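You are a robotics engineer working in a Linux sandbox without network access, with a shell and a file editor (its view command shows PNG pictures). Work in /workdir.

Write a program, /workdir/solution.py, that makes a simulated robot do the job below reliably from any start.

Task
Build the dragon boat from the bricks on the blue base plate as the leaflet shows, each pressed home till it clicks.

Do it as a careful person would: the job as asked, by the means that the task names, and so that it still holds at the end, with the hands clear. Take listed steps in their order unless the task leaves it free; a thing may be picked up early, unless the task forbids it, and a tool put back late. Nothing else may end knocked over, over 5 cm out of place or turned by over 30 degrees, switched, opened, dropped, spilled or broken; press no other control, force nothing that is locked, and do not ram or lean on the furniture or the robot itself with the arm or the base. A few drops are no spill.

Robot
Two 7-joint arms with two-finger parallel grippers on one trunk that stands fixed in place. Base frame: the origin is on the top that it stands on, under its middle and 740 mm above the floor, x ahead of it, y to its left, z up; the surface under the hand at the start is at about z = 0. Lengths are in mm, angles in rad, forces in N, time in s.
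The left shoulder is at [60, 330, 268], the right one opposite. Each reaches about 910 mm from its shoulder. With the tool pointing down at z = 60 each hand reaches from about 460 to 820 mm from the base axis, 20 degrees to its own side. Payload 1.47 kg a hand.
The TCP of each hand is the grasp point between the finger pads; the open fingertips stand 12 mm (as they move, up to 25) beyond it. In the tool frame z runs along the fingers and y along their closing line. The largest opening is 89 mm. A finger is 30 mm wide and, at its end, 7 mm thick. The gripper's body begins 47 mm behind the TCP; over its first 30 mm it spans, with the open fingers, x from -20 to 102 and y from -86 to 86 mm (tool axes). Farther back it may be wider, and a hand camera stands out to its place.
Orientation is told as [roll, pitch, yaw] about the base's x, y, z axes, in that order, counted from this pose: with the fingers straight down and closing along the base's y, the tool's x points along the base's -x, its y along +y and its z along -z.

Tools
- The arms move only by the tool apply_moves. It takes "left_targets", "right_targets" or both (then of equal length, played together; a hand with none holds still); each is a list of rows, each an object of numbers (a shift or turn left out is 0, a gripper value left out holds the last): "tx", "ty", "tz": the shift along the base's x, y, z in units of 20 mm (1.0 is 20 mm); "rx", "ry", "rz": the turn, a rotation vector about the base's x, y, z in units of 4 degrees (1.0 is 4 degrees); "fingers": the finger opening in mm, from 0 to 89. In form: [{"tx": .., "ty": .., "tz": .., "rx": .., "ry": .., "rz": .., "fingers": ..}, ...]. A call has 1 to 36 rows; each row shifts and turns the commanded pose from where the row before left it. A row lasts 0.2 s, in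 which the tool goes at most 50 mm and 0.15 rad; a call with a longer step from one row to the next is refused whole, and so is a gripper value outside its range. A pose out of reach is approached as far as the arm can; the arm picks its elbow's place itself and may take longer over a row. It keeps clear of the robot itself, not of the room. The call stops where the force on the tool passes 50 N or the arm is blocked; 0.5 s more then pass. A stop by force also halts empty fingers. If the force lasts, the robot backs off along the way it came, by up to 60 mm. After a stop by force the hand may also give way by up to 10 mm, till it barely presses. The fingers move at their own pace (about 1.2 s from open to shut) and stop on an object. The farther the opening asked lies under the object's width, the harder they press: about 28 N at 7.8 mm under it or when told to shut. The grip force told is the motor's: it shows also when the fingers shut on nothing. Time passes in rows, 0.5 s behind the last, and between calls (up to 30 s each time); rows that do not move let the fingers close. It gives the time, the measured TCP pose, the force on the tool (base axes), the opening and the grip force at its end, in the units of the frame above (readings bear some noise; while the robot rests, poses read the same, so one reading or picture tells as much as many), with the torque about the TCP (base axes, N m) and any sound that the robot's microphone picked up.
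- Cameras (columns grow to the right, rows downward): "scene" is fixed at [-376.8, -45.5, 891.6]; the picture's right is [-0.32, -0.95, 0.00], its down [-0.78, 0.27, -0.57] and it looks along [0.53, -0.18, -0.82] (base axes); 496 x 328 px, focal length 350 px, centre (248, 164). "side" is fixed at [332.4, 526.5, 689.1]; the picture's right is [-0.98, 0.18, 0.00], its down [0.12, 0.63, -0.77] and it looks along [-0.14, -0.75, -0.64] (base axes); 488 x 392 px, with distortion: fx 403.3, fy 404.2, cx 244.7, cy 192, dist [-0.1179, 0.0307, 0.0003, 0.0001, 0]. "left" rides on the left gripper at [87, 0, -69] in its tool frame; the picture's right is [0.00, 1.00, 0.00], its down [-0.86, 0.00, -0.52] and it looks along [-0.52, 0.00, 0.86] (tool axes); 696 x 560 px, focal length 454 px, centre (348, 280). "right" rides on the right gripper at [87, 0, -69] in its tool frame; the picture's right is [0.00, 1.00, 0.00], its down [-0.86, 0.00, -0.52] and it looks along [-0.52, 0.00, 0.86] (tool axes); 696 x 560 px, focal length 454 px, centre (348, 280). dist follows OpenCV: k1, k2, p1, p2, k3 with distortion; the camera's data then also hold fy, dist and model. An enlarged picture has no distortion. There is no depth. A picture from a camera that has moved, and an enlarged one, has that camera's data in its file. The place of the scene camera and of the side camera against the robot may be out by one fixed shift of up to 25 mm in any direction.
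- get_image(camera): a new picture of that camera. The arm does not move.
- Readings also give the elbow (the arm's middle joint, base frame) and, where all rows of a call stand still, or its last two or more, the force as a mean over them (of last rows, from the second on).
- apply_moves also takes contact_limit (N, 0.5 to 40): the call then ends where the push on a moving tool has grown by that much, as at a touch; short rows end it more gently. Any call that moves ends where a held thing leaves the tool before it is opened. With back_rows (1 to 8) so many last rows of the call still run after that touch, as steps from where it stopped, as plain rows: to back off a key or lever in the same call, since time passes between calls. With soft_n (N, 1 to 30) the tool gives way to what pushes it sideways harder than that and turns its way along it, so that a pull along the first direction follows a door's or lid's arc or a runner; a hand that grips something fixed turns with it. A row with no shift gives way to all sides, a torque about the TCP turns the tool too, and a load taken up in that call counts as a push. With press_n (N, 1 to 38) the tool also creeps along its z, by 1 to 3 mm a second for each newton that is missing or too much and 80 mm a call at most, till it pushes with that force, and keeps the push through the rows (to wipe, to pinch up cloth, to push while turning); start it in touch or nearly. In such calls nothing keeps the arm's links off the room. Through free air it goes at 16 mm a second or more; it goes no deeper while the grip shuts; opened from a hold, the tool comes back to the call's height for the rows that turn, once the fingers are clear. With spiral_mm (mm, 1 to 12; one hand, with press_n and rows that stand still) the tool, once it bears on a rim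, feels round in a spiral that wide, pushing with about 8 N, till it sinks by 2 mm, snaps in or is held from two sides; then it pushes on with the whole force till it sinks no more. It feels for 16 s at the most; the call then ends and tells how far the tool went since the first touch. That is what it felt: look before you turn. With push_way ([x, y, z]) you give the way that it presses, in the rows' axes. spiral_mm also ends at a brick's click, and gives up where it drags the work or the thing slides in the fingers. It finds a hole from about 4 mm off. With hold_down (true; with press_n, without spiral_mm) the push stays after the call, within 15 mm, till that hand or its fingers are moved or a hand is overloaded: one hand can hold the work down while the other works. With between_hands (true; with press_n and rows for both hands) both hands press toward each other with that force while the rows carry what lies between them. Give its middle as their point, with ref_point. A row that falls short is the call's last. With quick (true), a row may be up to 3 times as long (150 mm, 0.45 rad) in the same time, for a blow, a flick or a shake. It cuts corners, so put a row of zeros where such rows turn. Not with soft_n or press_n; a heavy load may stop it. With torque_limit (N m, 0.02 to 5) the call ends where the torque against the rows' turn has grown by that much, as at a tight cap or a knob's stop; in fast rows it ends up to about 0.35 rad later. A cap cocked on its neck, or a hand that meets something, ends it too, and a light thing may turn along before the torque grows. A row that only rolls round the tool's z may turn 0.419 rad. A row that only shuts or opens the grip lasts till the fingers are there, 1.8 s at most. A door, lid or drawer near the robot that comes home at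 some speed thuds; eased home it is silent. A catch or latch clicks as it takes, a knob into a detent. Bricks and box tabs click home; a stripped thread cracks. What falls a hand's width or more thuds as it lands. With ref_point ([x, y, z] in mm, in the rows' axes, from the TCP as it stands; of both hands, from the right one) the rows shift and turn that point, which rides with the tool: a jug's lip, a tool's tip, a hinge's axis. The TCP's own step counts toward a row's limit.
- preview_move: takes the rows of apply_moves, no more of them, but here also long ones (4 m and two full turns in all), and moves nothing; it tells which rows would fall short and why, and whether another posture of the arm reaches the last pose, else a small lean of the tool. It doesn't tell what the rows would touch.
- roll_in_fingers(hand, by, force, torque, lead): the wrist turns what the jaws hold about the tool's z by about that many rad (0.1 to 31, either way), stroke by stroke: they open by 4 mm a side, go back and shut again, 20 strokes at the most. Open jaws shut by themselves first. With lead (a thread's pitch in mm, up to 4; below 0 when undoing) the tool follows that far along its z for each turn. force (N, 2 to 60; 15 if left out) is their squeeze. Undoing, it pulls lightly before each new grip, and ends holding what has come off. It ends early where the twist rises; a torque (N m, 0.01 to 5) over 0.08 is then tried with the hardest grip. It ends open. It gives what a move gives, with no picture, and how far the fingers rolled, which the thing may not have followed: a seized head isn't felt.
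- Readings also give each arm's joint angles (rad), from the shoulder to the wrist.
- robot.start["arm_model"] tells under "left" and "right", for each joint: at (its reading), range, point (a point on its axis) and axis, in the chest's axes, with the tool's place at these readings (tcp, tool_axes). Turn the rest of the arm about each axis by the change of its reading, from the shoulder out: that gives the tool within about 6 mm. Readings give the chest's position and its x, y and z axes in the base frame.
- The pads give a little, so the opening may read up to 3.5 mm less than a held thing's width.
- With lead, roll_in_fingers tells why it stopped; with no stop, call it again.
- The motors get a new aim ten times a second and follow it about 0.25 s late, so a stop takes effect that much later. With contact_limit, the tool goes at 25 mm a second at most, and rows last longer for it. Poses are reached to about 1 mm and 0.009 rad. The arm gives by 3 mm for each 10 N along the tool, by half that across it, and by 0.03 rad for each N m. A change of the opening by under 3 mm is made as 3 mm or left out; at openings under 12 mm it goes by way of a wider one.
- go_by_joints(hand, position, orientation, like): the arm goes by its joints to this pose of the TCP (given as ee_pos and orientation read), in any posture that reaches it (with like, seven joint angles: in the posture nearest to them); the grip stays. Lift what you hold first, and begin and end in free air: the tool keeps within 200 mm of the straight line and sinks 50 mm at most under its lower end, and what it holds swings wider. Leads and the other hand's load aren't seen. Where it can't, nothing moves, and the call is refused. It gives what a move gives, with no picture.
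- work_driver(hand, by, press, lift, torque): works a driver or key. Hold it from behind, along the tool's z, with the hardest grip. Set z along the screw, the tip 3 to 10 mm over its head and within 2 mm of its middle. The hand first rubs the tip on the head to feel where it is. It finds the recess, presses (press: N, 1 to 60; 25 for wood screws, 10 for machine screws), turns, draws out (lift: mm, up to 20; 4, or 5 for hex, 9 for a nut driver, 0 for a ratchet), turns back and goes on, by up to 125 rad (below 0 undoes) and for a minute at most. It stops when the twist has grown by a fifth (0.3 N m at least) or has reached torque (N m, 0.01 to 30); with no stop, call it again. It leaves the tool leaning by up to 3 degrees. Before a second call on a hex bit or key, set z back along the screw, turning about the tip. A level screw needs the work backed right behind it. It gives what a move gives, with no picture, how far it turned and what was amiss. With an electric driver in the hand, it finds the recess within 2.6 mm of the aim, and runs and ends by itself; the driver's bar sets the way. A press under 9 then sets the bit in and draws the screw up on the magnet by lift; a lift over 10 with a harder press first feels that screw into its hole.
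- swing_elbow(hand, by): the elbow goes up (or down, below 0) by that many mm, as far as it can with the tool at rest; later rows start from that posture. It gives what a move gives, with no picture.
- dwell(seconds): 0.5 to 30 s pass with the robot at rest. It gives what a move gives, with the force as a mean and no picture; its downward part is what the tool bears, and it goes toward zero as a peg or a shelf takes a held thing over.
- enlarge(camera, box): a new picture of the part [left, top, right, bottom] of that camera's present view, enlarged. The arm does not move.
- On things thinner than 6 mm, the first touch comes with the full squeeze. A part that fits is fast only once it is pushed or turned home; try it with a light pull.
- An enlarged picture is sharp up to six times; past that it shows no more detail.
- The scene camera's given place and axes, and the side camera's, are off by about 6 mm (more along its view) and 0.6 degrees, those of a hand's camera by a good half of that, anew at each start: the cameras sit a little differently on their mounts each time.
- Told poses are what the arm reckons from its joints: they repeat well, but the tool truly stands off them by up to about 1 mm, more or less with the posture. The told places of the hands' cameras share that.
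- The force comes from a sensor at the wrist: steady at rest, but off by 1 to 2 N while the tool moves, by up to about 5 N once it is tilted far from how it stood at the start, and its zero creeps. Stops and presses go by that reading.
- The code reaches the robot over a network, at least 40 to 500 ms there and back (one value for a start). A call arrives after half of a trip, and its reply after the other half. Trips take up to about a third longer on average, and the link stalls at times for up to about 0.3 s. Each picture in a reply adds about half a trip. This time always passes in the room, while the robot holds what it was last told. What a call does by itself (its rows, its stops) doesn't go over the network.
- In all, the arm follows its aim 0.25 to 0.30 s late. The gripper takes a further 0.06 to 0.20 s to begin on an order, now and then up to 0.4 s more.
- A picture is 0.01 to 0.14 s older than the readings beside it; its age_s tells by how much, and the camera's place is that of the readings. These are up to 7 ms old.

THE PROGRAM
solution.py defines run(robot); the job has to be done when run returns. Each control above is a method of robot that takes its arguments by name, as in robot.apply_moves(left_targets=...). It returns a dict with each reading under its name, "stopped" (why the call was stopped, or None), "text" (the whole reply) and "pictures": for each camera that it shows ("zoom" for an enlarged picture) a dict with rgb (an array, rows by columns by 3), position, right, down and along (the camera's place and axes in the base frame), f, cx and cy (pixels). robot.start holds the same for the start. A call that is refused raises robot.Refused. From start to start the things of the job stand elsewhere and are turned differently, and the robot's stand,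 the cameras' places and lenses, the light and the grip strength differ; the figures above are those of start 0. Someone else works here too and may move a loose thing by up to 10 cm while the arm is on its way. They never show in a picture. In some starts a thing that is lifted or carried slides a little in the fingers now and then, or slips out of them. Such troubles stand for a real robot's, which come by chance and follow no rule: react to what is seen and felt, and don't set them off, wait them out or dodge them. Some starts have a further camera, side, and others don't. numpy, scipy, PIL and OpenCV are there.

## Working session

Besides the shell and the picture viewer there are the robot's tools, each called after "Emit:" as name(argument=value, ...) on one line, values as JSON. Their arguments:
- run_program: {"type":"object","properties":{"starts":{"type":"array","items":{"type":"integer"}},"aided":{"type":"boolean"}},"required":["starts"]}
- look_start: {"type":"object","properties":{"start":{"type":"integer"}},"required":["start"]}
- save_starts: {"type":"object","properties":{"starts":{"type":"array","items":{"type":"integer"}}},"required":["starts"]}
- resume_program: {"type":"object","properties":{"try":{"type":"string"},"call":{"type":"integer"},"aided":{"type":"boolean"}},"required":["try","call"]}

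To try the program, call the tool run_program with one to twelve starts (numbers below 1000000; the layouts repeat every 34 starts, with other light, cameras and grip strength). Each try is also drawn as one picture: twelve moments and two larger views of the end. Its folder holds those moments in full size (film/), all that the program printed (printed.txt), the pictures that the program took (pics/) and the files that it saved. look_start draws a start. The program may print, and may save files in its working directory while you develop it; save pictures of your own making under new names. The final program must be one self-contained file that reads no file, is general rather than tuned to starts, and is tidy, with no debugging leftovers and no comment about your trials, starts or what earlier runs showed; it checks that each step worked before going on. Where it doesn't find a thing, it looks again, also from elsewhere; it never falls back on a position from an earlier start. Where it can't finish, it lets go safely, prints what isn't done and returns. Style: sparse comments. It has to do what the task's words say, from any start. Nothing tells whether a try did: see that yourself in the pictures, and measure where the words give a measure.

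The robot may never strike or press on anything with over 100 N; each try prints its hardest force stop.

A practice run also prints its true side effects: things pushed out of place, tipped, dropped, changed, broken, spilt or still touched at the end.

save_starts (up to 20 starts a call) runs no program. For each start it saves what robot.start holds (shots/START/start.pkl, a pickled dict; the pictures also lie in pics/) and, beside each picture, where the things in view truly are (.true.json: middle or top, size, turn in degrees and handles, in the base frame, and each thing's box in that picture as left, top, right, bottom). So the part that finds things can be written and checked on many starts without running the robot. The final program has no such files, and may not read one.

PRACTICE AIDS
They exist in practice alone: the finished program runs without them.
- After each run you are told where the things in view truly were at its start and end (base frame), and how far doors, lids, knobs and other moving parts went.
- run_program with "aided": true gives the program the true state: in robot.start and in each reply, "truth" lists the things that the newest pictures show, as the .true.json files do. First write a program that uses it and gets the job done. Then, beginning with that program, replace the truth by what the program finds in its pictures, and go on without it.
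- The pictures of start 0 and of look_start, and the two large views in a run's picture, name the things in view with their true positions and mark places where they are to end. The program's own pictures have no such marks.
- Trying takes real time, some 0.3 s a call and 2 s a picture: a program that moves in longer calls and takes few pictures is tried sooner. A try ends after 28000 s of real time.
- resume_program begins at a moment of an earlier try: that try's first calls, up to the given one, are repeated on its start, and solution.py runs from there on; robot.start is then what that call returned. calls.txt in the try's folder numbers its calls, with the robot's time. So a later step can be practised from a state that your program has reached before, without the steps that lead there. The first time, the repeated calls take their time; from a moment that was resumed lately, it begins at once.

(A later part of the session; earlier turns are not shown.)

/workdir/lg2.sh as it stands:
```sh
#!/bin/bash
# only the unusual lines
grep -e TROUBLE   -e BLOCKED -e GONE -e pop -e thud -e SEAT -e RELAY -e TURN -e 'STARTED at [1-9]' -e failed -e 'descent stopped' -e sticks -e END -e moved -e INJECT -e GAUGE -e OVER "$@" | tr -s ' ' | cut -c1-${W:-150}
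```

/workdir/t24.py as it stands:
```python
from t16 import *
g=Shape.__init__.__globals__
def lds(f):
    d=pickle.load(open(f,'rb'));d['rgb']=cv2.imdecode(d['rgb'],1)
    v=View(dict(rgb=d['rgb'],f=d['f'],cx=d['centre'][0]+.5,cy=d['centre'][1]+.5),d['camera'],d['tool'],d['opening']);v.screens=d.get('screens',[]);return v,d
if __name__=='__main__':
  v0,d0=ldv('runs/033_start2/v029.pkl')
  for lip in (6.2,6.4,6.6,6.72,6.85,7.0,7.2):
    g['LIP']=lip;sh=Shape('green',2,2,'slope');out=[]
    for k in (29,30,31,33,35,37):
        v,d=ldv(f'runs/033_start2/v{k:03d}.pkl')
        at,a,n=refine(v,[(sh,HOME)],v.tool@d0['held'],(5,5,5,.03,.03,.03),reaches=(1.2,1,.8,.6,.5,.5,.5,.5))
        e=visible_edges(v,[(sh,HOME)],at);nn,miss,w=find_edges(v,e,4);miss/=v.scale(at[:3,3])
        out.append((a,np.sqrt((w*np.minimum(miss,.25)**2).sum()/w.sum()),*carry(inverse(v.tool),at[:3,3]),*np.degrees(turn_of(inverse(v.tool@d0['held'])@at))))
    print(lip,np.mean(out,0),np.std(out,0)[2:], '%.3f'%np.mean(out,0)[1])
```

```bash
cd /workdir && for s in 144 147 150 155; do echo "=== $s"; W=170 ./lg2.sh runs/043_start$s/log.txt | uniq -c | head -40; done; ls runs/043_start137 | head -20
```

```text
=== 144
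      1 INJECT red two-by-four [370. -45.1 112.4]
      1 TROUBLE the brick slipped out of the fingers
      1 TURN red two-by-four right 6.26 31.80 [ 380.92 -76.72 66.38 -49.63 -116.76 -39.09] [ 404.55 -549.91 44.09 -167.16 44.79 27.35] (array([ 0., 0., -1.]), array([ 0., 0., -1.
      1  dump 38 moved
      1 TROUBLE the brick is not as it was seen before
      1 TURN red two-by-three left 7.49 31.80 [374.25 -54.88 57.17 125.09 -61.39 67.94] [398.19 337.98 43.87 177.43 0. -30.33] (array([ 0., 0., -1.]), array([ 0., 0., -1.]))
      1  dump 61 moved
      1 TROUBLE the brick is not as it was seen before
      1 TURN red two-by-three left 3.15 31.80 [ 390.76 -73.02 41.19 -160.62 81.12 -0.05] [402.11 430.04 39.82 173.76 46.56 -0.66] (array([ 0., 0., -1.]), array([ 0., 0., -1.]))
      1  dump 88 moved
      1 TROUBLE the brick is not as it was seen before
      1 TURN red two-by-four left 8.25 31.80 [ 387.6 -73.66 68.55 -146.59 69.31 15.26] [381.61 353.37 40.93 -85.6 -85.6 -57.04] (array([ 0., 0., -1.]), array([ 0., 0., -1.]))
      1  dump 95 moved
      1 TROUBLE the brick is not as it was seen before
      1 REFUSED the robot refused a move: it found no way there; nothing moved [ 1.27 -0.68 -0.23 0.73 -0.07 1.38 -0.43] [ 1.28 -0.69 -0.22 0.74 -0.1 1.37 -0.42] [ 2.01 -0.94 -0.
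      1 TURN red two-by-three right 3.63 31.80 [348.31 -15.68 40.55 80.71 160.74 0.4 ] [ 415.08 -555.99 41.96 -173.85 46.58 0.11] (array([ 0., 0., -1.]), array([ 0., 0., -1.]))
      1  dump 125 moved
      1 TROUBLE the brick is not as it was seen before
      1 TURN red two-by-four right 13.28 31.80 [348.9 -2.74 67.31 67.11 133.42 -26.59] [ 403.7 -407.08 45.51 -59.46 -102.99 -37.69] (array([-0.17, 0. , -0.98]), array([ 0., 0., -
      1  dump 132 moved
      1 TROUBLE the brick is not as it was seen before
      1 REFUSED the robot refused a move: it found no way there; nothing moved [ 1.55 -0.48 0.9 1.08 -1.22 2.33 0.88] [ 0.21 -1.09 0.12 1.17 0.26 1.85 0.05] [ 0.62 -1.97 0.24 1.4
      1 REFUSED the robot refused a move: it found no way there; nothing moved [ 2.69 -0.3 0.07 1.35 0.03 1.94 -0.03] [ 2.69 -0.3 0.07 1.35 0.03 1.94 -0.03] [ 2.69 -0.98 0. 1.47 
      1 TURN red two-by-three right 3.52 31.80 [351.13 -17.72 40.7 80.07 160.38 2.3 ] [ 412.05 -554.24 41.36 -173.47 46.48 2.3 ] (array([ 0., 0., -1.]), array([ 0., 0., -1.]))
      1  dump 153 moved
      1 TROUBLE the brick is not as it was seen before
      1 TURN red two-by-three left 3.38 31.80 [389.83 -71.12 40.11 160.91 -80.61 -0.02] [402.08 430.03 41.88 173.79 46.57 -0.44] (array([ 0., 0., -1.]), array([ 0., 0., -1.]))
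      1  dump 180 moved
      1 TROUBLE the brick is not as it was seen before
      1 TURN red two-by-three left 16.01 31.80 [ 401.37 -82.17 55.59 -160.03 75.67 29.01] [ 169.69 -144.4 53.77 -0. -107.51 -0. ] (array([ 0.57, 0. , -0.82]), array([ 0., 0., -1.
      1  dump 202 moved
      1 TROUBLE the brick is not as it was seen before
      1 TURN red two-by-three left 3.39 31.80 [387.06 -68.89 38.52 160.87 -80.46 -0.11] [398.64 428.04 39.86 173.76 46.56 -0.62] (array([ 0., 0., -1.]), array([ 0., 0., -1.]))
      1  dump 231 moved
      1 TROUBLE the brick is not as it was seen before
      1 TURN red two-by-three left 2.93 31.80 [390.11 -71.85 42.3 160.91 -80.26 -0.15] [402.01 429.98 41.98 173.86 46.58 -0.07] (array([ 0., 0., -1.]), array([ 0., 0., -1.]))
      1  dump 256 moved
      1 TROUBLE the brick is not as it was seen before
      1 TURN red two-by-three left 17.07 31.80 [ 396.61 -85.07 53.38 -150.35 74.64 31.1 ] [ 169.46 -144.4 54.03 -0. -108.15 -0. ] (array([ 0.57, 0. , -0.82]), array([ 0., 0., -1.
      1  dump 280 moved
=== 147
      1 INJECT yellow round [337.2 30.7 134.1]
      1 TROUBLE the brick slipped out of the fingers
      1 TURN yellow round right 2.90 31.80 [345.3 26.53 62.77 47.09 168.52 -5.52] [174.55 2.09 44.88 175.54 34.92 -6.95] (array([ 0., 0., -1.]), array([ 0., 0., -1.]))
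      1  dump 25 moved
      1 TROUBLE the brick is not as it was seen before
      1 TURN yellow round right 3.38 31.80 [ 185.54 7.23 59.34 -34.95 -176.57 0. ] [ 383.99 85.98 46. -149.64 -99.99 -0.06] (array([ 0., 0., -1.]), array([ 0., 0., -1.]))
      1  dump 29 moved
      1 TROUBLE the brick is not as it was seen before
      1 TURN yellow round right 3.23 31.80 [ 379.6 99.31 59.91 -149.1 100.35 -0.28] [ 259.41 57.08 46. -149.65 100. 0.03] (array([ 0., 0., -1.]), array([ 0., 0., -1.]))
      1  ! right apply_moves t=415 ['heard: pop'] [261.6 59. 71.4] 31.60
      1 TROUBLE the hand did not get there
      1  dump 33 moved
      1 TROUBLE the brick is not as it was seen before
      1 TURN yellow round left 3.22 31.80 [231.68 -30.43 60.74 176.31 35.45 0.05] [308.92 732.41 45.97 161.36 79.57 -0.28] (array([ 0., 0., -1.]), array([ 0., 0., -1.]))
      1  ! left go_by_joints t=477 ['heard: pop, pop'] [622. 199.1 391.3] 31.60
      1  ! left go_by_joints t=479 ['heard: pop'] [449.4 724.9 345.2] 31.60
      1 SEAT red two-by-three 2
      1  dump 37 platemoved
      1 TROUBLE the plate is not where it was
      1 SEAT red two-by-three 2
      1 SEAT red two-by-four 2
      1 SEAT red two-by-three 2
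      1 SEAT red two-by-three 1
      1 SEAT red two-by-four 1
      2 SEAT red two-by-three 1
      1 SEAT red two-by-four 1
      2 SEAT red two-by-three 1
      1 END 4 Counter({'pop': 4, 'click': 3}) [('brown one-by-six', array([351., 545.])), ('green two-by-two', array([208., 120.])), ('white round', array([239., 326.])), ('white
=== 150
      1 INJECT red two-by-three [ 27.7 94.2 105.8]
      1 TROUBLE the brick slipped out of the fingers
      1 INJECT yellow round [256.6 82.3 134.5]
      1 TROUBLE the brick slipped out of the fingers
      1 TURN yellow round right 2.73 31.80 [ 246.81 77.9 61.39 -173.52 -38.31 0.79] [345.31 -39.37 44.28 134.64 118.08 -1.62] (array([ 0., 0., -1.]), array([ 0., 0., -1.]))
      1  ! right go_by_joints t=359 ['heard: pop'] [345.1 -37.3 114.2] 31.60
      1 SEAT red two-by-three 1
      1  dump 29 platemoved
      1 TROUBLE the plate is not where it was
      1 SEAT red two-by-three 1
      1 SEAT red two-by-four 1
      1 SEAT red two-by-three 1
     14 TROUBLE no hand can bring the brick to its place
      1 END 4 Counter({'click': 1, 'pop': 1}) [('brown one-by-six', array([365., 541.])), ('green two-by-two', array([ 284., -188.])), ('green slope', array([201., -37.])), ('ora
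=== 155
      1 SEAT brown one-by-six 1
      1 RELAY left 22.75 inf [ 23.37 -0. 31.05 -171.96 0. 53.19]
      1  dump 17 moved
      1 TROUBLE the brick is not as it was seen before
      1 TROUBLE the fingers did not get the brick
      1 RELAY left 21.59 inf [ 23.37 -0. 31.05 -171.96 0. 53.19]
      1 TROUBLE the fingers did not get the brick
      1 RELAY left 22.67 inf [ 23.37 -0. 31.05 -171.96 0. 53.19]
      1 SEAT green slope 1
      1 INJECT green two-by-two [190.8 67.8 107.1]
      1 TROUBLE the brick slipped out of the fingers
      1 INJECT green two-by-three [416.9 79.1 172.1]
      1 TROUBLE the brick slipped out of the fingers
      1 TURN green two-by-three left 8.28 31.80 [398.25 47.41 111.76 -90.32 132.53 19.18] [ 467.57 575.23 38.96 -29.66 -110.68 -19.38] (array([ 0., 0., -1.]), array([ 0., 0., -1.
      1  dump 30 moved
      1 TROUBLE the brick is not as it was seen before
      1 TURN green two-by-three right 27.16 31.80 [414.48 81.66 102.49 139.6 95.92 -21.56] [250.59 -30.07 50.28 -86.82 -86.82 -55.97] (array([-1., 0., -0.]), array([-1., 0., -0.]
      1 TURN green two-by-three right 8.68 31.80 [250.9 9.17 44.73 114.67 114.7 -23.24] [ 184.43 122.96 39.49 -29.46 -109.95 -19.53] (array([ 0., 0., -1.]), array([ 0., 0., -1.])
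      1  dump 34 moved
      1 TROUBLE the brick is not as it was seen before
      1 TURN green two-by-three left 8.57 31.80 [ 250.65 -26.81 44.65 -114.71 114.67 23.25] [ 441.2 602.61 39.49 -29.46 -109.95 -19.53] (array([ 0., 0., -1.]), array([ 0., 0., -1
      1  dump 35 moved
      1 TROUBLE the brick is not as it was seen before
      1 INJECT orange slope [ 72.1 120.2 108.1]
      1 TROUBLE the brick slipped out of the fingers
      1 INJECT white round [645.9 303. 119.6]
      1 TROUBLE the brick slipped out of the fingers
      1 TURN white round left 12.49 15.80 [666.39 317.42 27.88 172.39 51.8 -0. ] [ 435.78 605.74 40.09 -30. -111.96 -19.11] (array([ 0. , 0.42, -0.91]), array([ 0., 0., -1.]))
      1 INJECT white round [425.7 58.2 205.2]
      1 TROUBLE the brick slipped out of the fingers
      3 TROUBLE no hand can take up the fallen brick
      1 REFUSED the robot refused a move: it found no way there; nothing moved [-0.21 -0.2 0.01 0.91 -0. 2. 0. ] [-0.21 -0.2 0.01 0.91 -0. 2. 0. ] [ 0.5 -0.96 0.55 0.66 0.04 2.02
      1 REFUSED the robot refused a move: it found no way there; nothing moved [ 0.13 -0.58 0.27 0.79 0.03 2. 0.55] [ 0.14 -0.58 0.28 0.78 0.02 2.01 0.56] [ 0.5 -0.96 0.55 0.66 0
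      5 TROUBLE no hand can take up the fallen brick
      1 REFUSED the robot refused a move: it found no way there; nothing moved [-0.68 -0.7 0. 1.35 -0.02 1.94 0.02] [-0.68 -0.7 0. 1.35 -0.02 1.94 0.02] [-0.07 -1.6 0.33 1.5 0.05
      1 REFUSED the robot refused a move: it found no way there; nothing moved [ 2.57 -0.48 0.07 1.19 0.04 2.5 -0.09] [ 2.68 -0.47 0.04 1.18 0.01 2.5 -0.03] [ 2.68 -0.65 0. 1.02 
      1 REFUSED the robot refused a move: it found no way there; nothing moved [ 2.59 -0.56 0.04 1.1 -0.01 2.78 -0.12] [ 2.68 -0.56 0.02 1.1 0.01 2.78 -0.03] [ 2.68 -0.65 0. 1.02
      1 REFUSED the robot refused a move: it found no way there; nothing moved [ 2.62 -0.61 0.02 1.06 -0.02 2.92 -0.1 ] [ 2.68 -0.61 0.01 1.06 0. 2.92 -0.03] [ 2.68 -0.65 0. 1.02
      1 BLOCKED the robot refused a move: it found no way there; nothing moved [-1.4 -0.7 -0. 1.7 -0. 1.99 -0. ]
      7 TROUBLE no hand can take up the fallen brick
calls.txt
film
film.png
log.txt
pics
printed.txt
s001_out.pkl
s002_zoomplate.pkl
s003_zoom.pkl
s004_zoom.pkl
s005_zoom.pkl
s006_zoom.pkl
s007_zoom.pkl
s008_zoom.pkl
s009_zoom.pkl
s010_zoom.pkl
s011_zoom.pkl
s012_zoom.pkl
s013_out.pkl
s014_zoom.pkl
```

```bash
cd /workdir && cat src/i_find.py src/k_scene.py
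```

```text
COLOURS = ("red", "orange", "yellow", "green", "blue", "brown", "white")


def paints(view, table):
    """Each pixel's brick colour as an index, or -1; colours are judged against the table's."""
    ratios = np.log((view.tones(1.0) + 12) / (table + 12))
    warm, cool, light = ratios[..., 0] - ratios[..., 1], ratios[..., 2] - ratios[..., 1], ratios.mean(2)
    tests = [(warm > 0.7) | ((warm > 0.42) & (cool > 0.1 - 0.6 * warm)),
             (warm > 0.39) & (light > -1.3),
             (warm > 0.03) & (cool < np.minimum(-0.3, 0.5 * light)),
             (warm < -0.2) & (cool < 0.15),
             (warm < -0.12) & (cool > 0.38),
             (warm > 0.1) & (light < -0.25),
             (cool - warm > 0.1) & (cool < 0.3) & (light > -0.6)]
    _, patch, sizes, _ = cv2.connectedComponentsWithStats(tests[-1].astype(np.uint8), connectivity=4)
    tests[-1] &= sizes[patch, cv2.CC_STAT_AREA] < 4000 * view.scale(view.on_level(view.size / 2, 0)) ** 2
    return np.select(tests, range(len(COLOURS)), -1)


# How dark the leaflet's page is, in squares of 20 mm.
INK = """
233333233310000000000 211122111220001200011 110011110112001100011 277311586103231234300 148972467414663365321
111211113210132355552 211133111320003300022 134311131011220003200 166511153144730316500 124641145446641355200
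211133112322211232211 111111000116432134431 115311031028996399983 232213252012586388772 454534554122122222222"""


def find_leaflet(view):
    """The leaflet's pose on the table, and how well its page matches the picture."""
    ink = np.array([int(digit) for digit in "".join(INK.split())], np.float32)[:, None]
    points = carry(PAGE, grid(np.arange(290, 0, -20), span(200, 20), [0])[:, [1, 0, 2]])
    dark = -np.log(cv2.GaussianBlur(view.rgb.min(2).astype(np.float32), (0, 0), 6) + 30)
    clear = view.clear(130).astype(np.float32)
    clear[[0, -1]] = clear[:, [0, -1]] = 0

    def best(xs, ys, yaws):
        places, found = grid(xs, ys, [0]), []
        for yaw in yaws:
            pixels = view.project(carry(flat(0, 0, 0, yaw), points)[:, None] + places)
            weight, tones = sample(clear, pixels), sample(dark, pixels)
            count = weight.sum(0) + 1e-6
            a, b = (values - (weight * values).sum(0) / count for values in (ink, tones))
            match = (weight * a * b).sum(0) / np.sqrt((weight * a * a).sum(0) * (weight * b * b + 2e-3).sum(0) + 1e-6)
            match *= np.minimum(1, count / (0.7 * len(points)))
            found.append((match.max(), *places[match.argmax(), :2], yaw))
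        return max(found)

    _, x, y, yaw = best(np.arange(300, 800, 14), span(460, 14), span(1.2, 0.07) - np.pi / 2)
    match, x, y, yaw = best(x + span(14, 2), y + span(14, 2), yaw + span(0.08, 0.01))
    return flat(x, y, 0, yaw), match


def hull_of(view, shape, at):
    return cv2.convexHull(view.project(carry(at, shape.outline)).clip(-4000, 4000).astype(np.float32))[:, 0]


def cover(view, parts, grown=0.0):
    """The pixels that parts [(shape, pose)] take up, grown by so many millimetres."""
    mask = np.zeros(view.size[::-1], np.uint8)
    for shape, at in parts:
        if view.local(at[:3, 3])[2] > 40:
            hull = hull_of(view, shape, at).round().astype(np.int32)
            cv2.fillConvexPoly(mask, hull, 1)
            cv2.polylines(mask, [hull], True, 1, int(1 + 2 * grown * view.scale(at[:3, 3])))
    return mask > 0


def evidence(view, labels, colour, known, grown):
    """For each pixel: 1 where it has the colour and no known part explains that, -1 where such a brick can't be."""
    signs = np.where((labels < 0) | (labels == COLOURS.index("blue")), -1, 0).astype(np.float32)
    own = labels == COLOURS.index(colour)
    signs[own] = ~cover(view, [part for part in known if part[0].colour == colour], grown)[own]
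    return signs * view.clear()


def blobs(view, mask):
    """The patches of a mask that could be bricks, largest first: area, middle and outline, at a brick's height."""
    width = int(np.clip(4 * view.scale(view.on_level(view.size / 2, 0)), 2, 25))
    mask = cv2.morphologyEx(mask.astype(np.uint8), cv2.MORPH_OPEN, np.ones((width, width), np.uint8))
    found = []
    for contour in cv2.findContours(mask, cv2.RETR_EXTERNAL, cv2.CHAIN_APPROX_NONE)[0]:
        outline = view.on_level(cv2.convexHull(contour)[:, 0], 12)
        middle = view.on_level(contour[:, 0].mean(0), 12)
        area = (cv2.contourArea(contour) + len(contour) / 2) / view.scale(middle) ** 2
        if area > 55:
            found.append((area, middle, outline))
    return sorted(found, key=lambda blob: -blob[0])


def rests(shape):
    """The poses in which a brick can lie on the table, upright first."""
    downs = [-Z, Z, Y] + [-X] * (shape.symmetry < 4)
    if shape.form == "slope":
        downs += [-Y, unit(np.array([TALL + STUD_TALL - LIP, 0, shape.half[0] + PITCH / 2 - STUD_R]))]
    elif shape.form == "round" and len(shape.cells) > 1:
        downs += [turn(Z * roll) @ Y for roll in (0.4, 0.8, 1.2)]
    return [resting(shape, down) for down in downs]


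def resting(shape, down, at=HOME):
    """A brick tipped from a pose till one of its own directions points down, and set on the table."""
    way = at[:3, :3] @ down
    axis = np.cross(way, -Z) if norm(way[:2]) > 1e-6 else X
    tipped = pose(axes=turn(unit(axis) * np.arccos(np.clip(-way[2], -1, 1))) @ at[:3, :3])
    shift = carry(at, shape.middle) - carry(tipped, shape.middle)
    return shifted(tipped, np.r_[shift[:2], -carry(tipped, shape.outline)[:, 2].min()])


def rest_near(shape, at):
    """The pose of rest on the table that is nearest to a pose."""
    down = -at[2, :3]
    downs = [-rest[2, :3] for rest in rests(shape)] + [-X, -Y] + [X] * (shape.form != "slope")
    downs += [unit(down * [1, 1, 0])] * (shape.form == "round")
    return resting(shape, max(downs, key=lambda each: each @ down), at)


def matches(view, signs, blob, options):
    """Move each option (shape, pose) across the blob to where it covers most: score and pose."""
    _, middle, outline = blob
    reach = max(norm(shape.half) for shape, _ in options)
    zoom = np.clip(28 / reach, 0.3, 1.5) / view.scale(middle)
    pixels = view.project(outline) * zoom
    border = (reach + 12) * view.scale(middle) * zoom
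    corner, size = pixels.min(0) - border, (np.ptp(pixels, axis=0) + 2 * border).astype(int)
    signs = cv2.warpAffine(cv2.GaussianBlur(signs, (0, 0), 0.4 / zoom), np.c_[np.eye(2) * zoom, -corner], size)
    found = []
    for shape, at in options:
        hull = hull_of(view, shape, at) * zoom
        low = hull.min(0)
        kernel = np.zeros(np.minimum(np.ptp(hull, axis=0) + 2, size).astype(int)[::-1], np.uint8)
        cv2.fillConvexPoly(kernel, (16 * (hull - low)).astype(np.int32), 1, shift=4)
        _, score, _, place = cv2.minMaxLoc(cv2.matchTemplate(signs, kernel.astype(np.float32), cv2.TM_CCORR))
        centre = carry(at, shape.middle)
        moved = view.on_level(view.project(centre) + (corner + place - low) / zoom, centre[2])
        found.append((score, shifted(at, moved - centre)))
    return found


def settle(view, parts, frame, others=(), radius=2.5, slack=(5, 5, 5, 0.01, 0.01, 0.05), near=None, spin=0.0):
    """Fit a frame that is known to a few millimetres: the frame, the share of edges that agree, and their number."""
    shifts = grid(span(radius, 0.5), span(radius, 0.5), span(min(radius, 2) * (slack[2] > 0.5), 1))
    frame, _ = sweep(view, parts, frame, moves_of(shifts, span(spin, 0.04)[:, None] * Z), others, near)
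    return refine(view, parts, frame, slack, others, near, reaches=(1.2, 1.0, 0.8, 0.6, 0.5, 0.5))


def settle_lying(view, shape, at, others=(), radius=2.5, spin=0.0):
    """The same for a brick that lies on something level."""
    frame = flat(*carry(at, shape.middle))
    slack = (9, 9, 0.3, 0.002, 0.002, 1e-4 if len(shape.cells) == 1 and tilt_of(at) < 0.1 else 0.1)
    fitted, agreement, count = settle(view, [(shape, inverse(frame) @ at)], frame, others, radius, slack, spin=spin)
    return flat(*fitted[:3, 3], yaw_of(fitted)) @ inverse(frame) @ at, agreement, count


def fill(view, signs, shape, at):
    """How much of a brick's outline speaks for it, how much against it, and how much of its colour lies round it."""
    inside = signs[cover(view, [(shape, at)])]
    beside = signs[cover(view, [(shape, at)], 5) & ~cover(view, [(shape, at)], 2)]
    area = max(cv2.contourArea(hull_of(view, shape, at)), len(inside), 1)
    return (inside > 0).sum() / area, (inside < 0).sum() / area, (beside > 0).sum() / (len(beside) + 1)


class Brick:
    """A loose brick; where it was fitted to a view, with the share of edges that agree and a score."""

    def __init__(self, name, at, agreement=1.0, score=0.0):
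        self.name, self.shape, self.at = name, SHAPES[name], at
        self.agreement, self.score = agreement, score
        self.joined, self.tipping = False, None

    @property
    def middle(self):
        return carry(self.at, self.shape.middle)

    @property
    def propped(self):
        """Whether it lies on something else than the table."""
        now, level = (carry(at, self.shape.outline) for at in (self.at, rest_near(self.shape, self.at)))
        return norm(now - level).max() > 2.5

    @property
    def ready(self):
        return tilt_of(self.at) < 0.3 and not self.propped


def judged(view, signs, name, at, agreement, count, favour=1.0):
    good, bad, spilt = fill(view, signs, SHAPES[name], at)
    likely = favour * (1 - bad) * max(0, 1 - 2 * spilt) * (good > 0.3 and bad < 0.4)
    return Brick(name, at, agreement, (agreement - 0.35) * count ** 0.7 * likely)


def lying_fits(view, signs, blob, names, others):
    """Bricks flat on the table that could explain a blob."""
    options = []
    for name in names:
        shape = SHAPES[name]
        for rest in rests(shape):
            turns = np.pi * 2 / shape.symmetry if abs(rest[2, 2]) > 0.9 else np.pi * 2
            step = turns if len(shape.cells) == 1 and abs(rest[2, 2]) > 0.9 else 0.1
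            options += [(name, rest, yaw) for yaw in np.arange(0, turns, step)]
    found = matches(view, signs, blob, [(SHAPES[name], flat(*blob[1][:2], 0, yaw) @ rest) for name, rest, yaw in options])
    most, tried, fits = max(score for score, _ in found), [], []
    for k in np.argsort([-score for score, _ in found]):
        (name, rest, yaw), (score, at) = options[k], found[k]
        shape, apart = SHAPES[name], [abs(wrap(yaw - angle)) for other, angle in tried if other is rest]
        if score > (0.5 if tilt_of(rest) < 0.1 else 0.8) * most and len(apart) < 6:
            if min(apart, default=9) > (0.25 if shape.form == "round" else 0.9):
                tried.append((rest, yaw))
                fit = settle_lying(view, shape, at, others, 4.5 if len(shape.cells) == 1 else 2.5, 0.12)
                fits.append(judged(view, signs, name, *fit))
    return fits


def landed(view, shape, at, blocks):
    """The brick moved along the line of sight to where it first touches something."""
    sight = unit(carry(at, shape.middle) - view.eye)
    heights = np.arange(150, -1, -0.5)
    shifts = sight * ((heights - carry(at, shape.middle)[2]) / sight[2])[:, None]
    points = carry(at, np.r_[shape.samples[::2, 0], shape.cells])[None] + shifts[:, None]
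    touch = gaps(np.concatenate([points, 0 * points[..., :1]], 2), blocks + [TABLE], 5) < -0.6
    return shifted(at, shifts[max(0, touch.argmax() - 1)])


def shaken(view, shape, at, others, sizes):
    """A fit with all six ways free: the best of ever smaller random moves, then the edges."""
    random = np.random.default_rng(1)
    frame = pose(carry(at, shape.middle), view.camera[:3, :3])
    parts = [(shape, inverse(frame) @ at)]
    for size in sizes:
        moves = moves_of(turns=np.r_[[0 * X], random.normal(0, size / (8 + norm(shape.half) / 2), (800, 3))])
        moves[1:, :3, 3] = random.normal(0, 0.8 * size, (800, 3))
        frame, _ = sweep(view, parts, frame, moves, others, blur_mm=0.3 + 0.4 * size)
    frame, agreement, count = refine(view, parts, frame, (5, 5, 3, 0.2, 0.2, 0.2), others)
    return frame @ parts[0][1], agreement, count


def tumbled_fits(view, signs, blob, names, others, blocks):
    """Bricks that could explain a blob, lying anyhow on what else is there."""
    fits = []
    for name in names:
        shape = SHAPES[name]
        middle = carry(landed(view, SHAPES["white round"], pose(blob[1] - Z * TALL / 2), blocks), Z * TALL / 2)
        turns = Rotation.random(2500, random_state=0).as_matrix()
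        found = matches(view, signs, blob, [(shape, pose(middle - axes @ shape.middle, axes)) for axes in turns])
        picked = []
        for _, at in sorted(found, key=lambda entry: -entry[0])[:400]:
            alike = np.array([variant[:3, :3] for variant in variants(shape, at)])
            if len(picked) < 50 and all(np.einsum("kij,ij->k", alike, other[:3, :3]).max() < 2.88 for other in picked):
                picked.append(at)
        rough = [judged(view, signs, name, *shaken(view, shape, at, others, (2.0, 1.2, 0.6))) for at in picked]
        for brick in sorted(rough, key=lambda brick: -brick.score)[:8]:
            at = landed(view, shape, brick.at, blocks)
            fits.append(judged(view, signs, name, *shaken(view, shape, at, others, (1.0, 0.6, 0.3))))
    return fits


class Scene:
    """What is known of the table, and how the arms get about on it."""

    def __init__(self, robot):
        readings, self.heard = dict(robot.start), Counter()
        self.arms = [Arm(robot, side, readings, self.heard) for side in ("left", "right")]
        self.leaflet = self.plate = self.berth = None
        self.done, self.loose = [], []
        self.goal, self.barred, self.used = None, [], []

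    @property
    def built(self):
        return [(PLATE, HOME)] + [(step.shape, step.at) for step in self.done]

    def todo(self):
        return [entry for entry in LEAFLET if all(entry is not step.entry for step in self.done)]

    def parts(self, skip=None):
        """The plate and the bricks that are not in a hand, each as shape and pose."""
        model = [] if self.plate is None else [(shape, self.plate @ at) for shape, at in self.built]
        return model + [(brick.shape, brick.at) for brick in self.loose if brick is not skip]

    def other(self, arm):
        return self.arms[arm is self.arms[0]]

    def room(self):
        return [] if self.leaflet is None else leaflet_blocks(self.leaflet, [arm.chain.shoulder for arm in self.arms])

    def fixtures(self, arm):
        """Until the room is known, all that is low and not close round the arm's column counts as taken."""
        unknown = [block(flat(*arm.chain.shoulder[:2], 0, k * np.pi / 4), (195, -900, 0), (1200, 900, WALL_TALL - 15))
                   for k in range(8)]
        return MAST + stand_blocks(self.other(arm).chain.shoulder, OTHER_MARGIN) + (self.room() or unknown)

    def blocks(self, arm, skip=None, level=None):
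        """All obstacles for an arm while the other rests; bricks of the model at a level are drawn stud by stud."""
        other = self.other(arm)
        blocks = self.fixtures(arm) + other.blocks(other.rest)
        for shape, at in self.parts(skip):
            blocks += part_blocks(shape, at, level is not None and abs(at[2, 3] - level) < 4)
        return blocks

    def screens(self, arm, posture):
        """What may stand between an arm's camera and the table."""
        other = self.other(arm)
        stands = stand_blocks(arm.chain.shoulder) + stand_blocks(other.chain.shoulder)
        return MAST + stands + self.room() + arm.blocks(posture, 0)[:6] + other.blocks(other.rest, 0)

    def look(self, arm, around=None):
        view = arm.look(around)
        view.screens = self.screens(arm, arm.joints)
        return view

    def rest(self, arm):
        if np.abs(arm.joints - arm.rest).max() > 0.15:
            other = self.other(arm)
            arm.travel(arm.rest, self.blocks(arm) + other.blocks(other.joints))

    def travel(self, arm, posture):
        self.rest(self.other(arm))
        self.goal = (arm, posture)
        note("   go", arm.side, posture)
        arm.travel(posture, self.blocks(arm))

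    def penalty(self, arm, posture):
        """What speaks against a posture that failed before."""
        return 8 * sum(owner is arm and np.abs(posture - failed)[:4].max() < 0.3 for owner, failed in self.barred)

    def rise(self):
        """Lift both hands over whatever stands in the room."""
        for arm in self.arms:
            arm.shift(Z * max(1, 335 - arm.tool[2, 3]))
        for arm in self.arms:
            foot = arm.chain.shoulder * [1, 1, 0]
            outward = unit(arm.tool[:3, 3] * [1, 1, 0] - foot)
            arm.move(pose(foot + 330 * outward + 570 * Z, arm.aim[:3, :3]))
        for arm in self.arms:
            self.rest(arm)

    def look_out(self, points, weights, arms):
        """Go to the lookout that shows most of the points, from a new side if it can; gives its arm, or None."""
        wanted = np.flatnonzero(weights > 0)
        wanted = wanted[::len(wanted) // 400 + 1]
        points, weights, best = points[wanted], weights[wanted], (0.0, None, None)
        for arm in arms:
            postures = arm.lookouts()
            postures = postures[arm.clearance(postures, self.blocks(arm), 89) > 22]
            views = [arm.view_from(tool) for tool in arm.chain.tools(postures)]
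            stale = [sum(np.exp(-(norm(view.eye - eye) / 150) ** 2) for eye in self.used) for view in views]
            worth = [weights * np.clip(800 / norm(points - view.eye), 0, 1.2) ** 2 / (1 + 2 * old)
                     for view, old in zip(views, stale)]
            bounds = [value @ view.shows(points, 25) for value, view in zip(worth, views)]
            for k in np.argsort(bounds)[::-1]:
                if bounds[k] <= best[0]:
                    break
                views[k].screens = self.screens(arm, postures[k])
                gain = worth[k] @ views[k].shows(points, 25, 15) / (1 + self.penalty(arm, postures[k]))
                best = max(best, (gain, arm, postures[k]), key=lambda entry: entry[0])
        if best[1] is not None:
            self.travel(*best[1:])
            self.used.append(carry(best[1].tool, best[1].mount[:3, 3]))
        return best[1]
```

```bash
cd /workdir && grep -n -e TROUBLE -e INJECT runs/043_start140/log.txt | head; awk 'NR>=95 && NR<=135' runs/043_start140/log.txt | tr -s ' ' | cut -c1-200
```

```text
129:INJECT red two-by-three [ 245.5 -126.1  107.2]
130:TROUBLE the brick slipped out of the fingers
215:TROUBLE the brick slipped out of the fingers
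303:TROUBLE the brick is not to be seen
394:TROUBLE the plate is not where it was
STEP red two-by-four left 1.74 [ 0. 0. 31.57 180. -0. 0. ]
 go left [-0.23 -0.26 0. 2.72 0. 0.68 -0.37]
 fits red two-by-four t0 z9 48 a0.88; red two-by-four t0 z9 41 a0.89; red two-by-four t0 z9 41 a0.89;
brick [ 2.36 0.44 -0.14 0. 0. -0.01] 0.88
grip 31.70 27.9
load [-0.41 0.04 -0. -0.01 0.09 0. ] 0.79 31.70
 go left [ 0.91 -0.04 -0. 2.44 -0.01 0.73 -1.26]
load [ 0.02 -0. -0.02 0.02 0.02 -0. ] 0.83 31.70
model [ 0.58 -0.21 0.5 -0.11 -0.37 -0.03] 0.99 -2550.83
load [ 0.13 -0.01 -0.13 -0.1 0.08 -0.04] 0.84 31.70
 error [ 0.81 0.29 27.67 -0.19 -0.02 0.13] 0.86
 kept 7
align 1 [ 0.1 0.03 -0. ] [-0.1 0.2 0.1]
load [ 0.01 0.03 -0.03 0.11 0.05 0.06] 0.85 31.70
 error [1.33 0.01 5.94 0.33 0.09 0.06] 0.86
 kept 8
align 2 [-0.03 -0.19 -0. ] [ 0.2 -0.3 0. ]
load [ 0.02 -0.01 -0.03 -0.09 -0.01 -0.05] 0.85 31.70
 error [0.43 0.04 6. 0.44 0.13 0.14] 0.86
 kept 9
touch 5.54 [ 0.31 0.15 -2.8 ]
load [-0.02 0.03 0.04 0.05 0.01 0.01] 0.86 31.70
 error [-0.06 -0.03 3.25 0.49 0.13 0.02] 0.85
 kept 10
STARTED at 0
straighten [ 0.17 0.48 -0. ] [-0.03 -0.01 0. ]
 ! left apply_moves t=188 ['heard: click'] [309.8 9.5 37.5] 31.70
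push 9(1,0.6) 14(4,0.6) 18(4,0.6) 16(1,0.3) 21(4,0.4) 23(3,0.5) 6(2,1.1) 5(1,2.6) 1(1,1.3) | 0 1.65 [ 0.03 -0.49 -0.36]
STEP red two-by-three left 1.66 [ 16. -0. 31.57 180. -0. 0. ]
 go left [ 1.18 0.24 -0. 2.13 0. 0.77 2.61]
 fits red two-by-three t0 z9 39 a0.87; red two-by-three t0 z9 33 a0.87; red two-by-three t180 z13 2 a0.42;
brick [-0.89 0.67 -0.41 0. 0. 0.07] 0.87
grip 31.70 27.7
load [-0.24 0.05 -0.32 -0.02 0.06 0.31] 0.74 31.70
INJECT red two-by-three [ 245.5 -126.1 107.2]
TROUBLE the brick slipped out of the fingers
 go right [ 0.7 -0.3 0. 1.35 0. 1.94 0. ]
 dump 24 out
 dump 25 zoomplate
plate [ 329.84 36.65 0.14 0.15 -0.08 -124.52] [0.95, 0.95] (np.float64(0.5590641131413371), np.float64(0.02185901929771059), np.float64(0.0)) True
 dump 26 zoom
```

```bash
cd /workdir && cat src/g_arm.py; cat t28.py
```

```text
SWING = np.array([12, 12, 8, 10, 4, 4, 2])


class Arm:
    """One arm with its gripper and camera; both arms share the readings and the count of sounds."""

    def __init__(self, robot, side, readings, heard):
        self.robot, self.side, self.readings, self.heard = robot, side, readings, heard
        chest = pose(readings["chest position"], np.array(readings["chest axes"]).T)
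        self.chain = Chain(readings["arm_model"][side], chest)
        self.rods = link_rods(self.chain)
        strings = [beads(*ends) for _, *ends in self.rods]
        self.spheres = np.concatenate(strings)
        self.riders = np.repeat([link for link, *_ in self.rods], [len(string) for string in strings])
        self.rest = np.array([0.2 * np.sign(self.chain.shoulder[1] * self.chain.axes[0, 2]), -0.2, 0, 0.9, 0, 2.0, 0])
        self.aim = self.tool
        self.blank = readings["pictures"][side]
        self.mount = self.told_mount = inverse(self.tool) @ camera_of(self.blank)
        self.load = self.held = self.width = self.table = None

    def read(self, name):
        return np.array(self.readings[f"{self.side}_{name}"], float)

    @property
    def tool(self):
        return pose(self.read("ee_pos"), Rotation.from_euler("xyz", self.read("orientation")).as_matrix() @ DOWN)

    @property
    def offset(self):
        return self.tool[:3, 3] - self.aim[:3, 3]

    @property
    def opening(self):
        return float(self.read("opening"))

    @property
    def joints(self):
        return self.read("joint angles")

    def call(self, name, **arguments):
        try:
            reply = getattr(self.robot, name)(**arguments)
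        except self.robot.Refused as refusal:
            self.aim = self.tool
            raise Refusal(f"the robot refused a move: {refusal}") from None
        self.readings.update({key: value for key, value in reply.items() if key != "pictures"})
        watch(self, name, reply)
        for line in reply["text"].split("\n"):
            if line.startswith("heard"):
                self.heard.update({sound: line.count(sound) for sound in ("click", "pop")})
        if self.load is not None and self.opening < self.width - 4.5:
            self.aim, self.load = self.tool, None
            raise Trouble("the brick slipped out of the fingers")
        return reply

    def play(self, rows, **options):
        """Tells whether the rows ran to their end."""
        for first in range(0, len(rows), 36):
            if self.call("apply_moves", **{f"{self.side}_targets": rows[first:first + 36]}, **options)["stopped"]:
                self.aim = self.tool
                return False
        return True

    def rows(self, goals, step):
        found = []
        for goal in goals:
            shift, spin = goal[:3, 3] - self.aim[:3, 3], turn_of(goal @ inverse(self.aim))
            count = int(max(1, np.ceil(norm(shift) / step), np.ceil(norm(spin) / 0.12)))
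            values = np.r_[shift / 20, np.degrees(spin) / 4] / count
            found += [dict(zip(("tx", "ty", "tz", "rx", "ry", "rz"), values.tolist())) for _ in range(count)]
            self.aim = goal
        return found

    def move(self, *goals, step=25.0):
        """Go straight through poses of the tool, in free air."""
        far = norm(goals[-1][:3, 3] - self.aim[:3, 3]) > 2
        if not self.play(self.rows(goals, step)) or norm(self.offset) > 8:
            self.aim = self.tool
            raise Blocked("the hand did not get there")
        self.aim = shifted(self.aim, 0.4 * far * self.offset)

    def feel(self, goal, limit, step=8.0):
        """Go toward a pose; tells whether the hand got there without a touch."""
        return self.play(self.rows([goal], step), contact_limit=limit)

    def shift(self, by):
        self.move(shifted(self.aim, by))

    def nudge(self, goal):
        """A small move against something; gives the force on the tool."""
        if not self.play(self.rows([goal], 1.5)):
            raise Blocked("the hand was stopped")
        return self.read("ft_force")

    def sink(self, by, aside=0.0):
        return self.nudge(shifted(self.aim, aside - Z * by))

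    def weigh(self):
        self.call("dwell", seconds=1.5)
        return self.read("mean force")

    def grip(self, opening):
        self.play([{"fingers": float(np.clip(opening, 0, 89))}, {}])

    def release(self, opening):
        self.load = None
        self.grip(opening)

    def look(self, around=None):
        """A picture from the hand; with points given, enlarged to hold them."""
        if around is None:
            picture = self.call("get_image", camera=self.side)["pictures"][self.side]
        else:
            plain = self.view_from(self.tool)
            pixels = plain.project(around).clip(0, plain.size)
            half = np.minimum(np.maximum(np.ptp(pixels, axis=0), plain.size / 6), plain.size) / 2
            middle = np.clip((pixels.min(0) + pixels.max(0)) / 2, half, plain.size - half)
            box = np.r_[middle - half, middle + half].astype(int).tolist()
            picture = self.call("enlarge", camera=self.side, box=box)["pictures"]["zoom"]
        return View(picture, self.tool @ self.mount, self.tool, self.opening)

    def view_from(self, tool, opening=None):
        """The geometry of a picture that would be taken at a pose of the tool."""
        return View(self.blank, tool @ self.mount, tool, self.opening if opening is None else opening)

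    def calibrate(self):
        """Find how the camera truly sits, from the look of the fingers."""
        shots = []
        for opening in (45, 89):
            self.grip(opening)
            shots.append((self.call("get_image", camera=self.side)["pictures"][self.side], self.opening))
        fitted, agreement = fit_mount(shots, self.told_mount)
        if agreement > 0.7:
            self.mount = fitted
        return agreement > 0.7

    def blocks(self, posture, margin=OTHER_MARGIN):
        """The arm in a posture, as obstacles from the shoulder to the hand."""
        links = self.chain.links(posture[None])[0]
        tool = links[6] @ self.chain.tool
        rods = [rod(*carry(links[link], ends), radius + margin, 0.8) for link, *ends, radius in self.rods]
        return rods + [block(tool, (-40, -60, -165), (90, 60, 30 + margin), 25 + margin)]

    def lookouts(self):
        """Postures in which the camera looks down from high up."""
        swing, lift, bend, pitch = grid(span(2.8, 0.35), [-0.7, -0.3, 0.1, 0.45], [1.0, 1.35, 1.7], [0.15, 0.55, 0.95]).T
        still = 0 * swing
        postures = np.c_[swing, lift, still, bend, still, np.pi - pitch - lift - bend, still]
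        heights = (self.chain.tools(postures) @ self.mount)[:, 2, 3]
        inside = ((postures > self.chain.low + 0.06) & (postures < self.chain.high - 0.06)).all(1)
        return postures[inside & (heights > 570) & (heights < 800)]

    def clearance(self, postures, blocks, opening, loaded=False):
        """For each posture: the gap from the arm to the obstacles and to itself."""
        links = self.chain.links(postures)
        hand = hand_spheres(opening)
        if loaded and self.load is not None:
            cells = self.load.shape.cells + self.load.shape.middle
            hand = np.r_[hand, np.c_[carry(self.held, cells), np.full(len(cells), 11.5)]]
        spheres = np.concatenate([carry_spheres(links[:, self.riders], self.spheres),
                                  carry_spheres(links[:, 6:] @ self.chain.tool, hand)], 1)
        riders = np.r_[self.riders, np.full(len(hand), 6)]
        upper, outer = spheres[:, riders < 3][:, :-4], spheres[:, riders > 4]
        outer = outer[:, outer[0, :, 3] > 20]
        own = norm(upper[:, :, None, :3] - outer[:, None, :, :3]) - upper[:, :, None, 3] - outer[:, None, :, 3]
        stand = gaps(spheres[:, riders > 5], stand_blocks(self.chain.shoulder, OWN_MARGIN))
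        stand = np.minimum(stand, gaps(spheres[:, riders > 3], stand_blocks(self.chain.shoulder)))
        low = gaps(spheres[:, :len(self.riders)], [TABLE])
        return np.minimum.reduce([gaps(spheres, blocks), stand, low, own.min((1, 2)) + 8])

    def route(self, goal, blocks):
        """Postures through which the arm gets to the goal with room to spare, or None."""
        def room(postures):
            return self.clearance(postures, blocks + [TABLE], self.opening, loaded=True)

        def toward(first, last):
            """How far the arm gets on the line between two postures."""
            line = np.linspace(first, last, int(np.abs((last - first) * SWING).sum()) + 3)
            wanted = np.minimum(20, (least + 2 * norm((line[:, None] - ends) * SWING)).min(1))
            blocked = np.flatnonzero(room(line) < wanted)
            return (line[max(0, blocked[0] - 2)], False) if len(blocked) else (last, True)

        def grow(tree, target):
            nearest = min(tree, key=lambda path: norm((path[-1] - target) * SWING))
            reached, arrived = toward(nearest[-1], target)
            tree.append(nearest + [reached])
            return tree[-1], arrived

        ends = np.array([self.joints, goal])
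        least = room(ends) - 2
        trees, random = [[[ends[0]]], [[ends[1]]]], np.random.default_rng(0)
        for count in range(1200):
            near, far = trees[count % 2], trees[1 - count % 2]
            target = near[0][0]
            if count:
                target = target + random.uniform(-0.5, 1) * (far[0][0] - target)
                target += random.normal(0, 1, 7) * [1, 1, 0.7, 1, 0.4, 0.8, 1.5] * min(1.0, 0.2 + count / 100)
            if count > 30 and count % 4 < 2:
                target = near[0][0] + random.choice([0, 0, random.random()]) * (far[0][0] - near[0][0])
                lift, bend, pitch = random.uniform([-1.3, 0.6, -0.6], [0.1, 3.0, 0.5])
                target[1:6] = lift, 0, bend, 0, np.pi - lift - bend - pitch
            out, _ = grow(near, target.clip(self.chain.low + 0.05, self.chain.high - 0.05))
            back, arrived = grow(far, out[-1])
            if arrived:
                path, short = (out + back[::-1])[::1 - 2 * (count % 2)], [ends[0]]
                while path:
                    last = next((k for k in range(len(path) - 1, 0, -1) if toward(short[-1], path[k])[1]), 0)
                    short, path = short + [path[last]], path[last + 1:]
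                return short[1:]
        return None

    def travel(self, goal, blocks):
        """Go by the joints to a posture."""
        route = self.route(goal, blocks)
        if route is None:
            raise Blocked("there is no free way for the arm")
        last = self.joints
        for via in route:
            stops = np.linspace(last, via, int(np.abs(via - last)[:6].max() / 0.9) + 2)
            for first, last in zip(stops, stops[1:]):
                self.swing(first, last)

    def swing(self, first, last):
        """One piece of a route; where the robot refuses it, it is tried in halves."""
        tool = self.chain.tools(last[None])[0]
        angles = Rotation.from_matrix(tool[:3, :3] @ DOWN).as_euler("xyz")
        try:
            reply = self.call("go_by_joints", hand=self.side, position=tool[:3, 3].tolist(),
                              orientation=angles.tolist(), like=last.tolist())
        except Refusal as refusal:
            note("REFUSED", refusal, self.joints, first, last, self.tool[:3, 3], tool[:3, 3])
            if np.abs(last - first).max() < 0.2:
                raise
            self.swing(first, (first + last) / 2)
            return self.swing((first + last) / 2, last)
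        self.aim = self.tool if reply["stopped"] else tool
        if reply["stopped"]:
            raise Blocked(f"the arm was stopped on its way: {reply['stopped']}")

    def approaches(self, tools, blocks, opening, back, slack, twists=(0, -0.6, 0.6)):
        """For each pose of the tool: the cost of coming in along the fingers, and the posture to begin in."""
        postures, good = self.chain.reach(tools, twists)
        postures, good = postures.reshape(-1, 7), good.ravel()
        goals = np.repeat(tools, len(twists), 0)
        gap, margin = np.full(len(goals), 60.0), np.full(len(goals), 1.0)
        for distance in (0, 0.15 * back, 0.5 * back, back):
            live = np.flatnonzero(good)
            if not len(live):
                break
            postures[live], good[live] = self.chain.solve(goals[live] @ pose(-Z * distance), postures[live])
            gap[live] = np.minimum(gap[live], self.clearance(postures[live], blocks, opening))
            limits = np.minimum(postures[live] - self.chain.low, self.chain.high - postures[live])
            margin[live] = np.minimum(margin[live], np.minimum(limits.min(1), postures[live, 3] - 0.45))
            good &= (gap > 0.3 - slack) & (margin > 0.06 - 0.02 * slack)
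        cost = 3 * np.exp(-gap.clip(0) / 8) + 3 * np.exp(-margin.clip(0) / 0.12) + 0.4 * np.abs(postures[:, 2])
        cost += 3 * (np.abs(postures[:, 0] + postures[:, 2]) - 1.6).clip(0)
        cost = np.where(good, cost, np.inf).reshape(len(tools), -1)
        best = cost.argmin(1) + np.arange(len(tools)) * len(twists)
        return cost.min(1), postures[best]
from t24 import *
import glob
fs=sys.argv[2:];W=int(sys.argv[1]);ims=[]
for f in fs:
    v,d=lds(f);im=np.ascontiguousarray(v.rgb[...,::-1]);k=1392/W/im.shape[1];im=cv2.resize(im,(1392//W,int(1392/W*560/696)),interpolation=cv2.INTER_AREA);cv2.putText(im,f.split('/')[1][:12]+f.split('/')[2][:4],(2,12),0,.4,(0,0,255));ims.append(im)
while len(ims)%W: ims.append(ims[0]*0)
cv2.imwrite('o.png',np.vstack([np.hstack(ims[i:i+W]) for i in range(0,len(ims),W)]))
```

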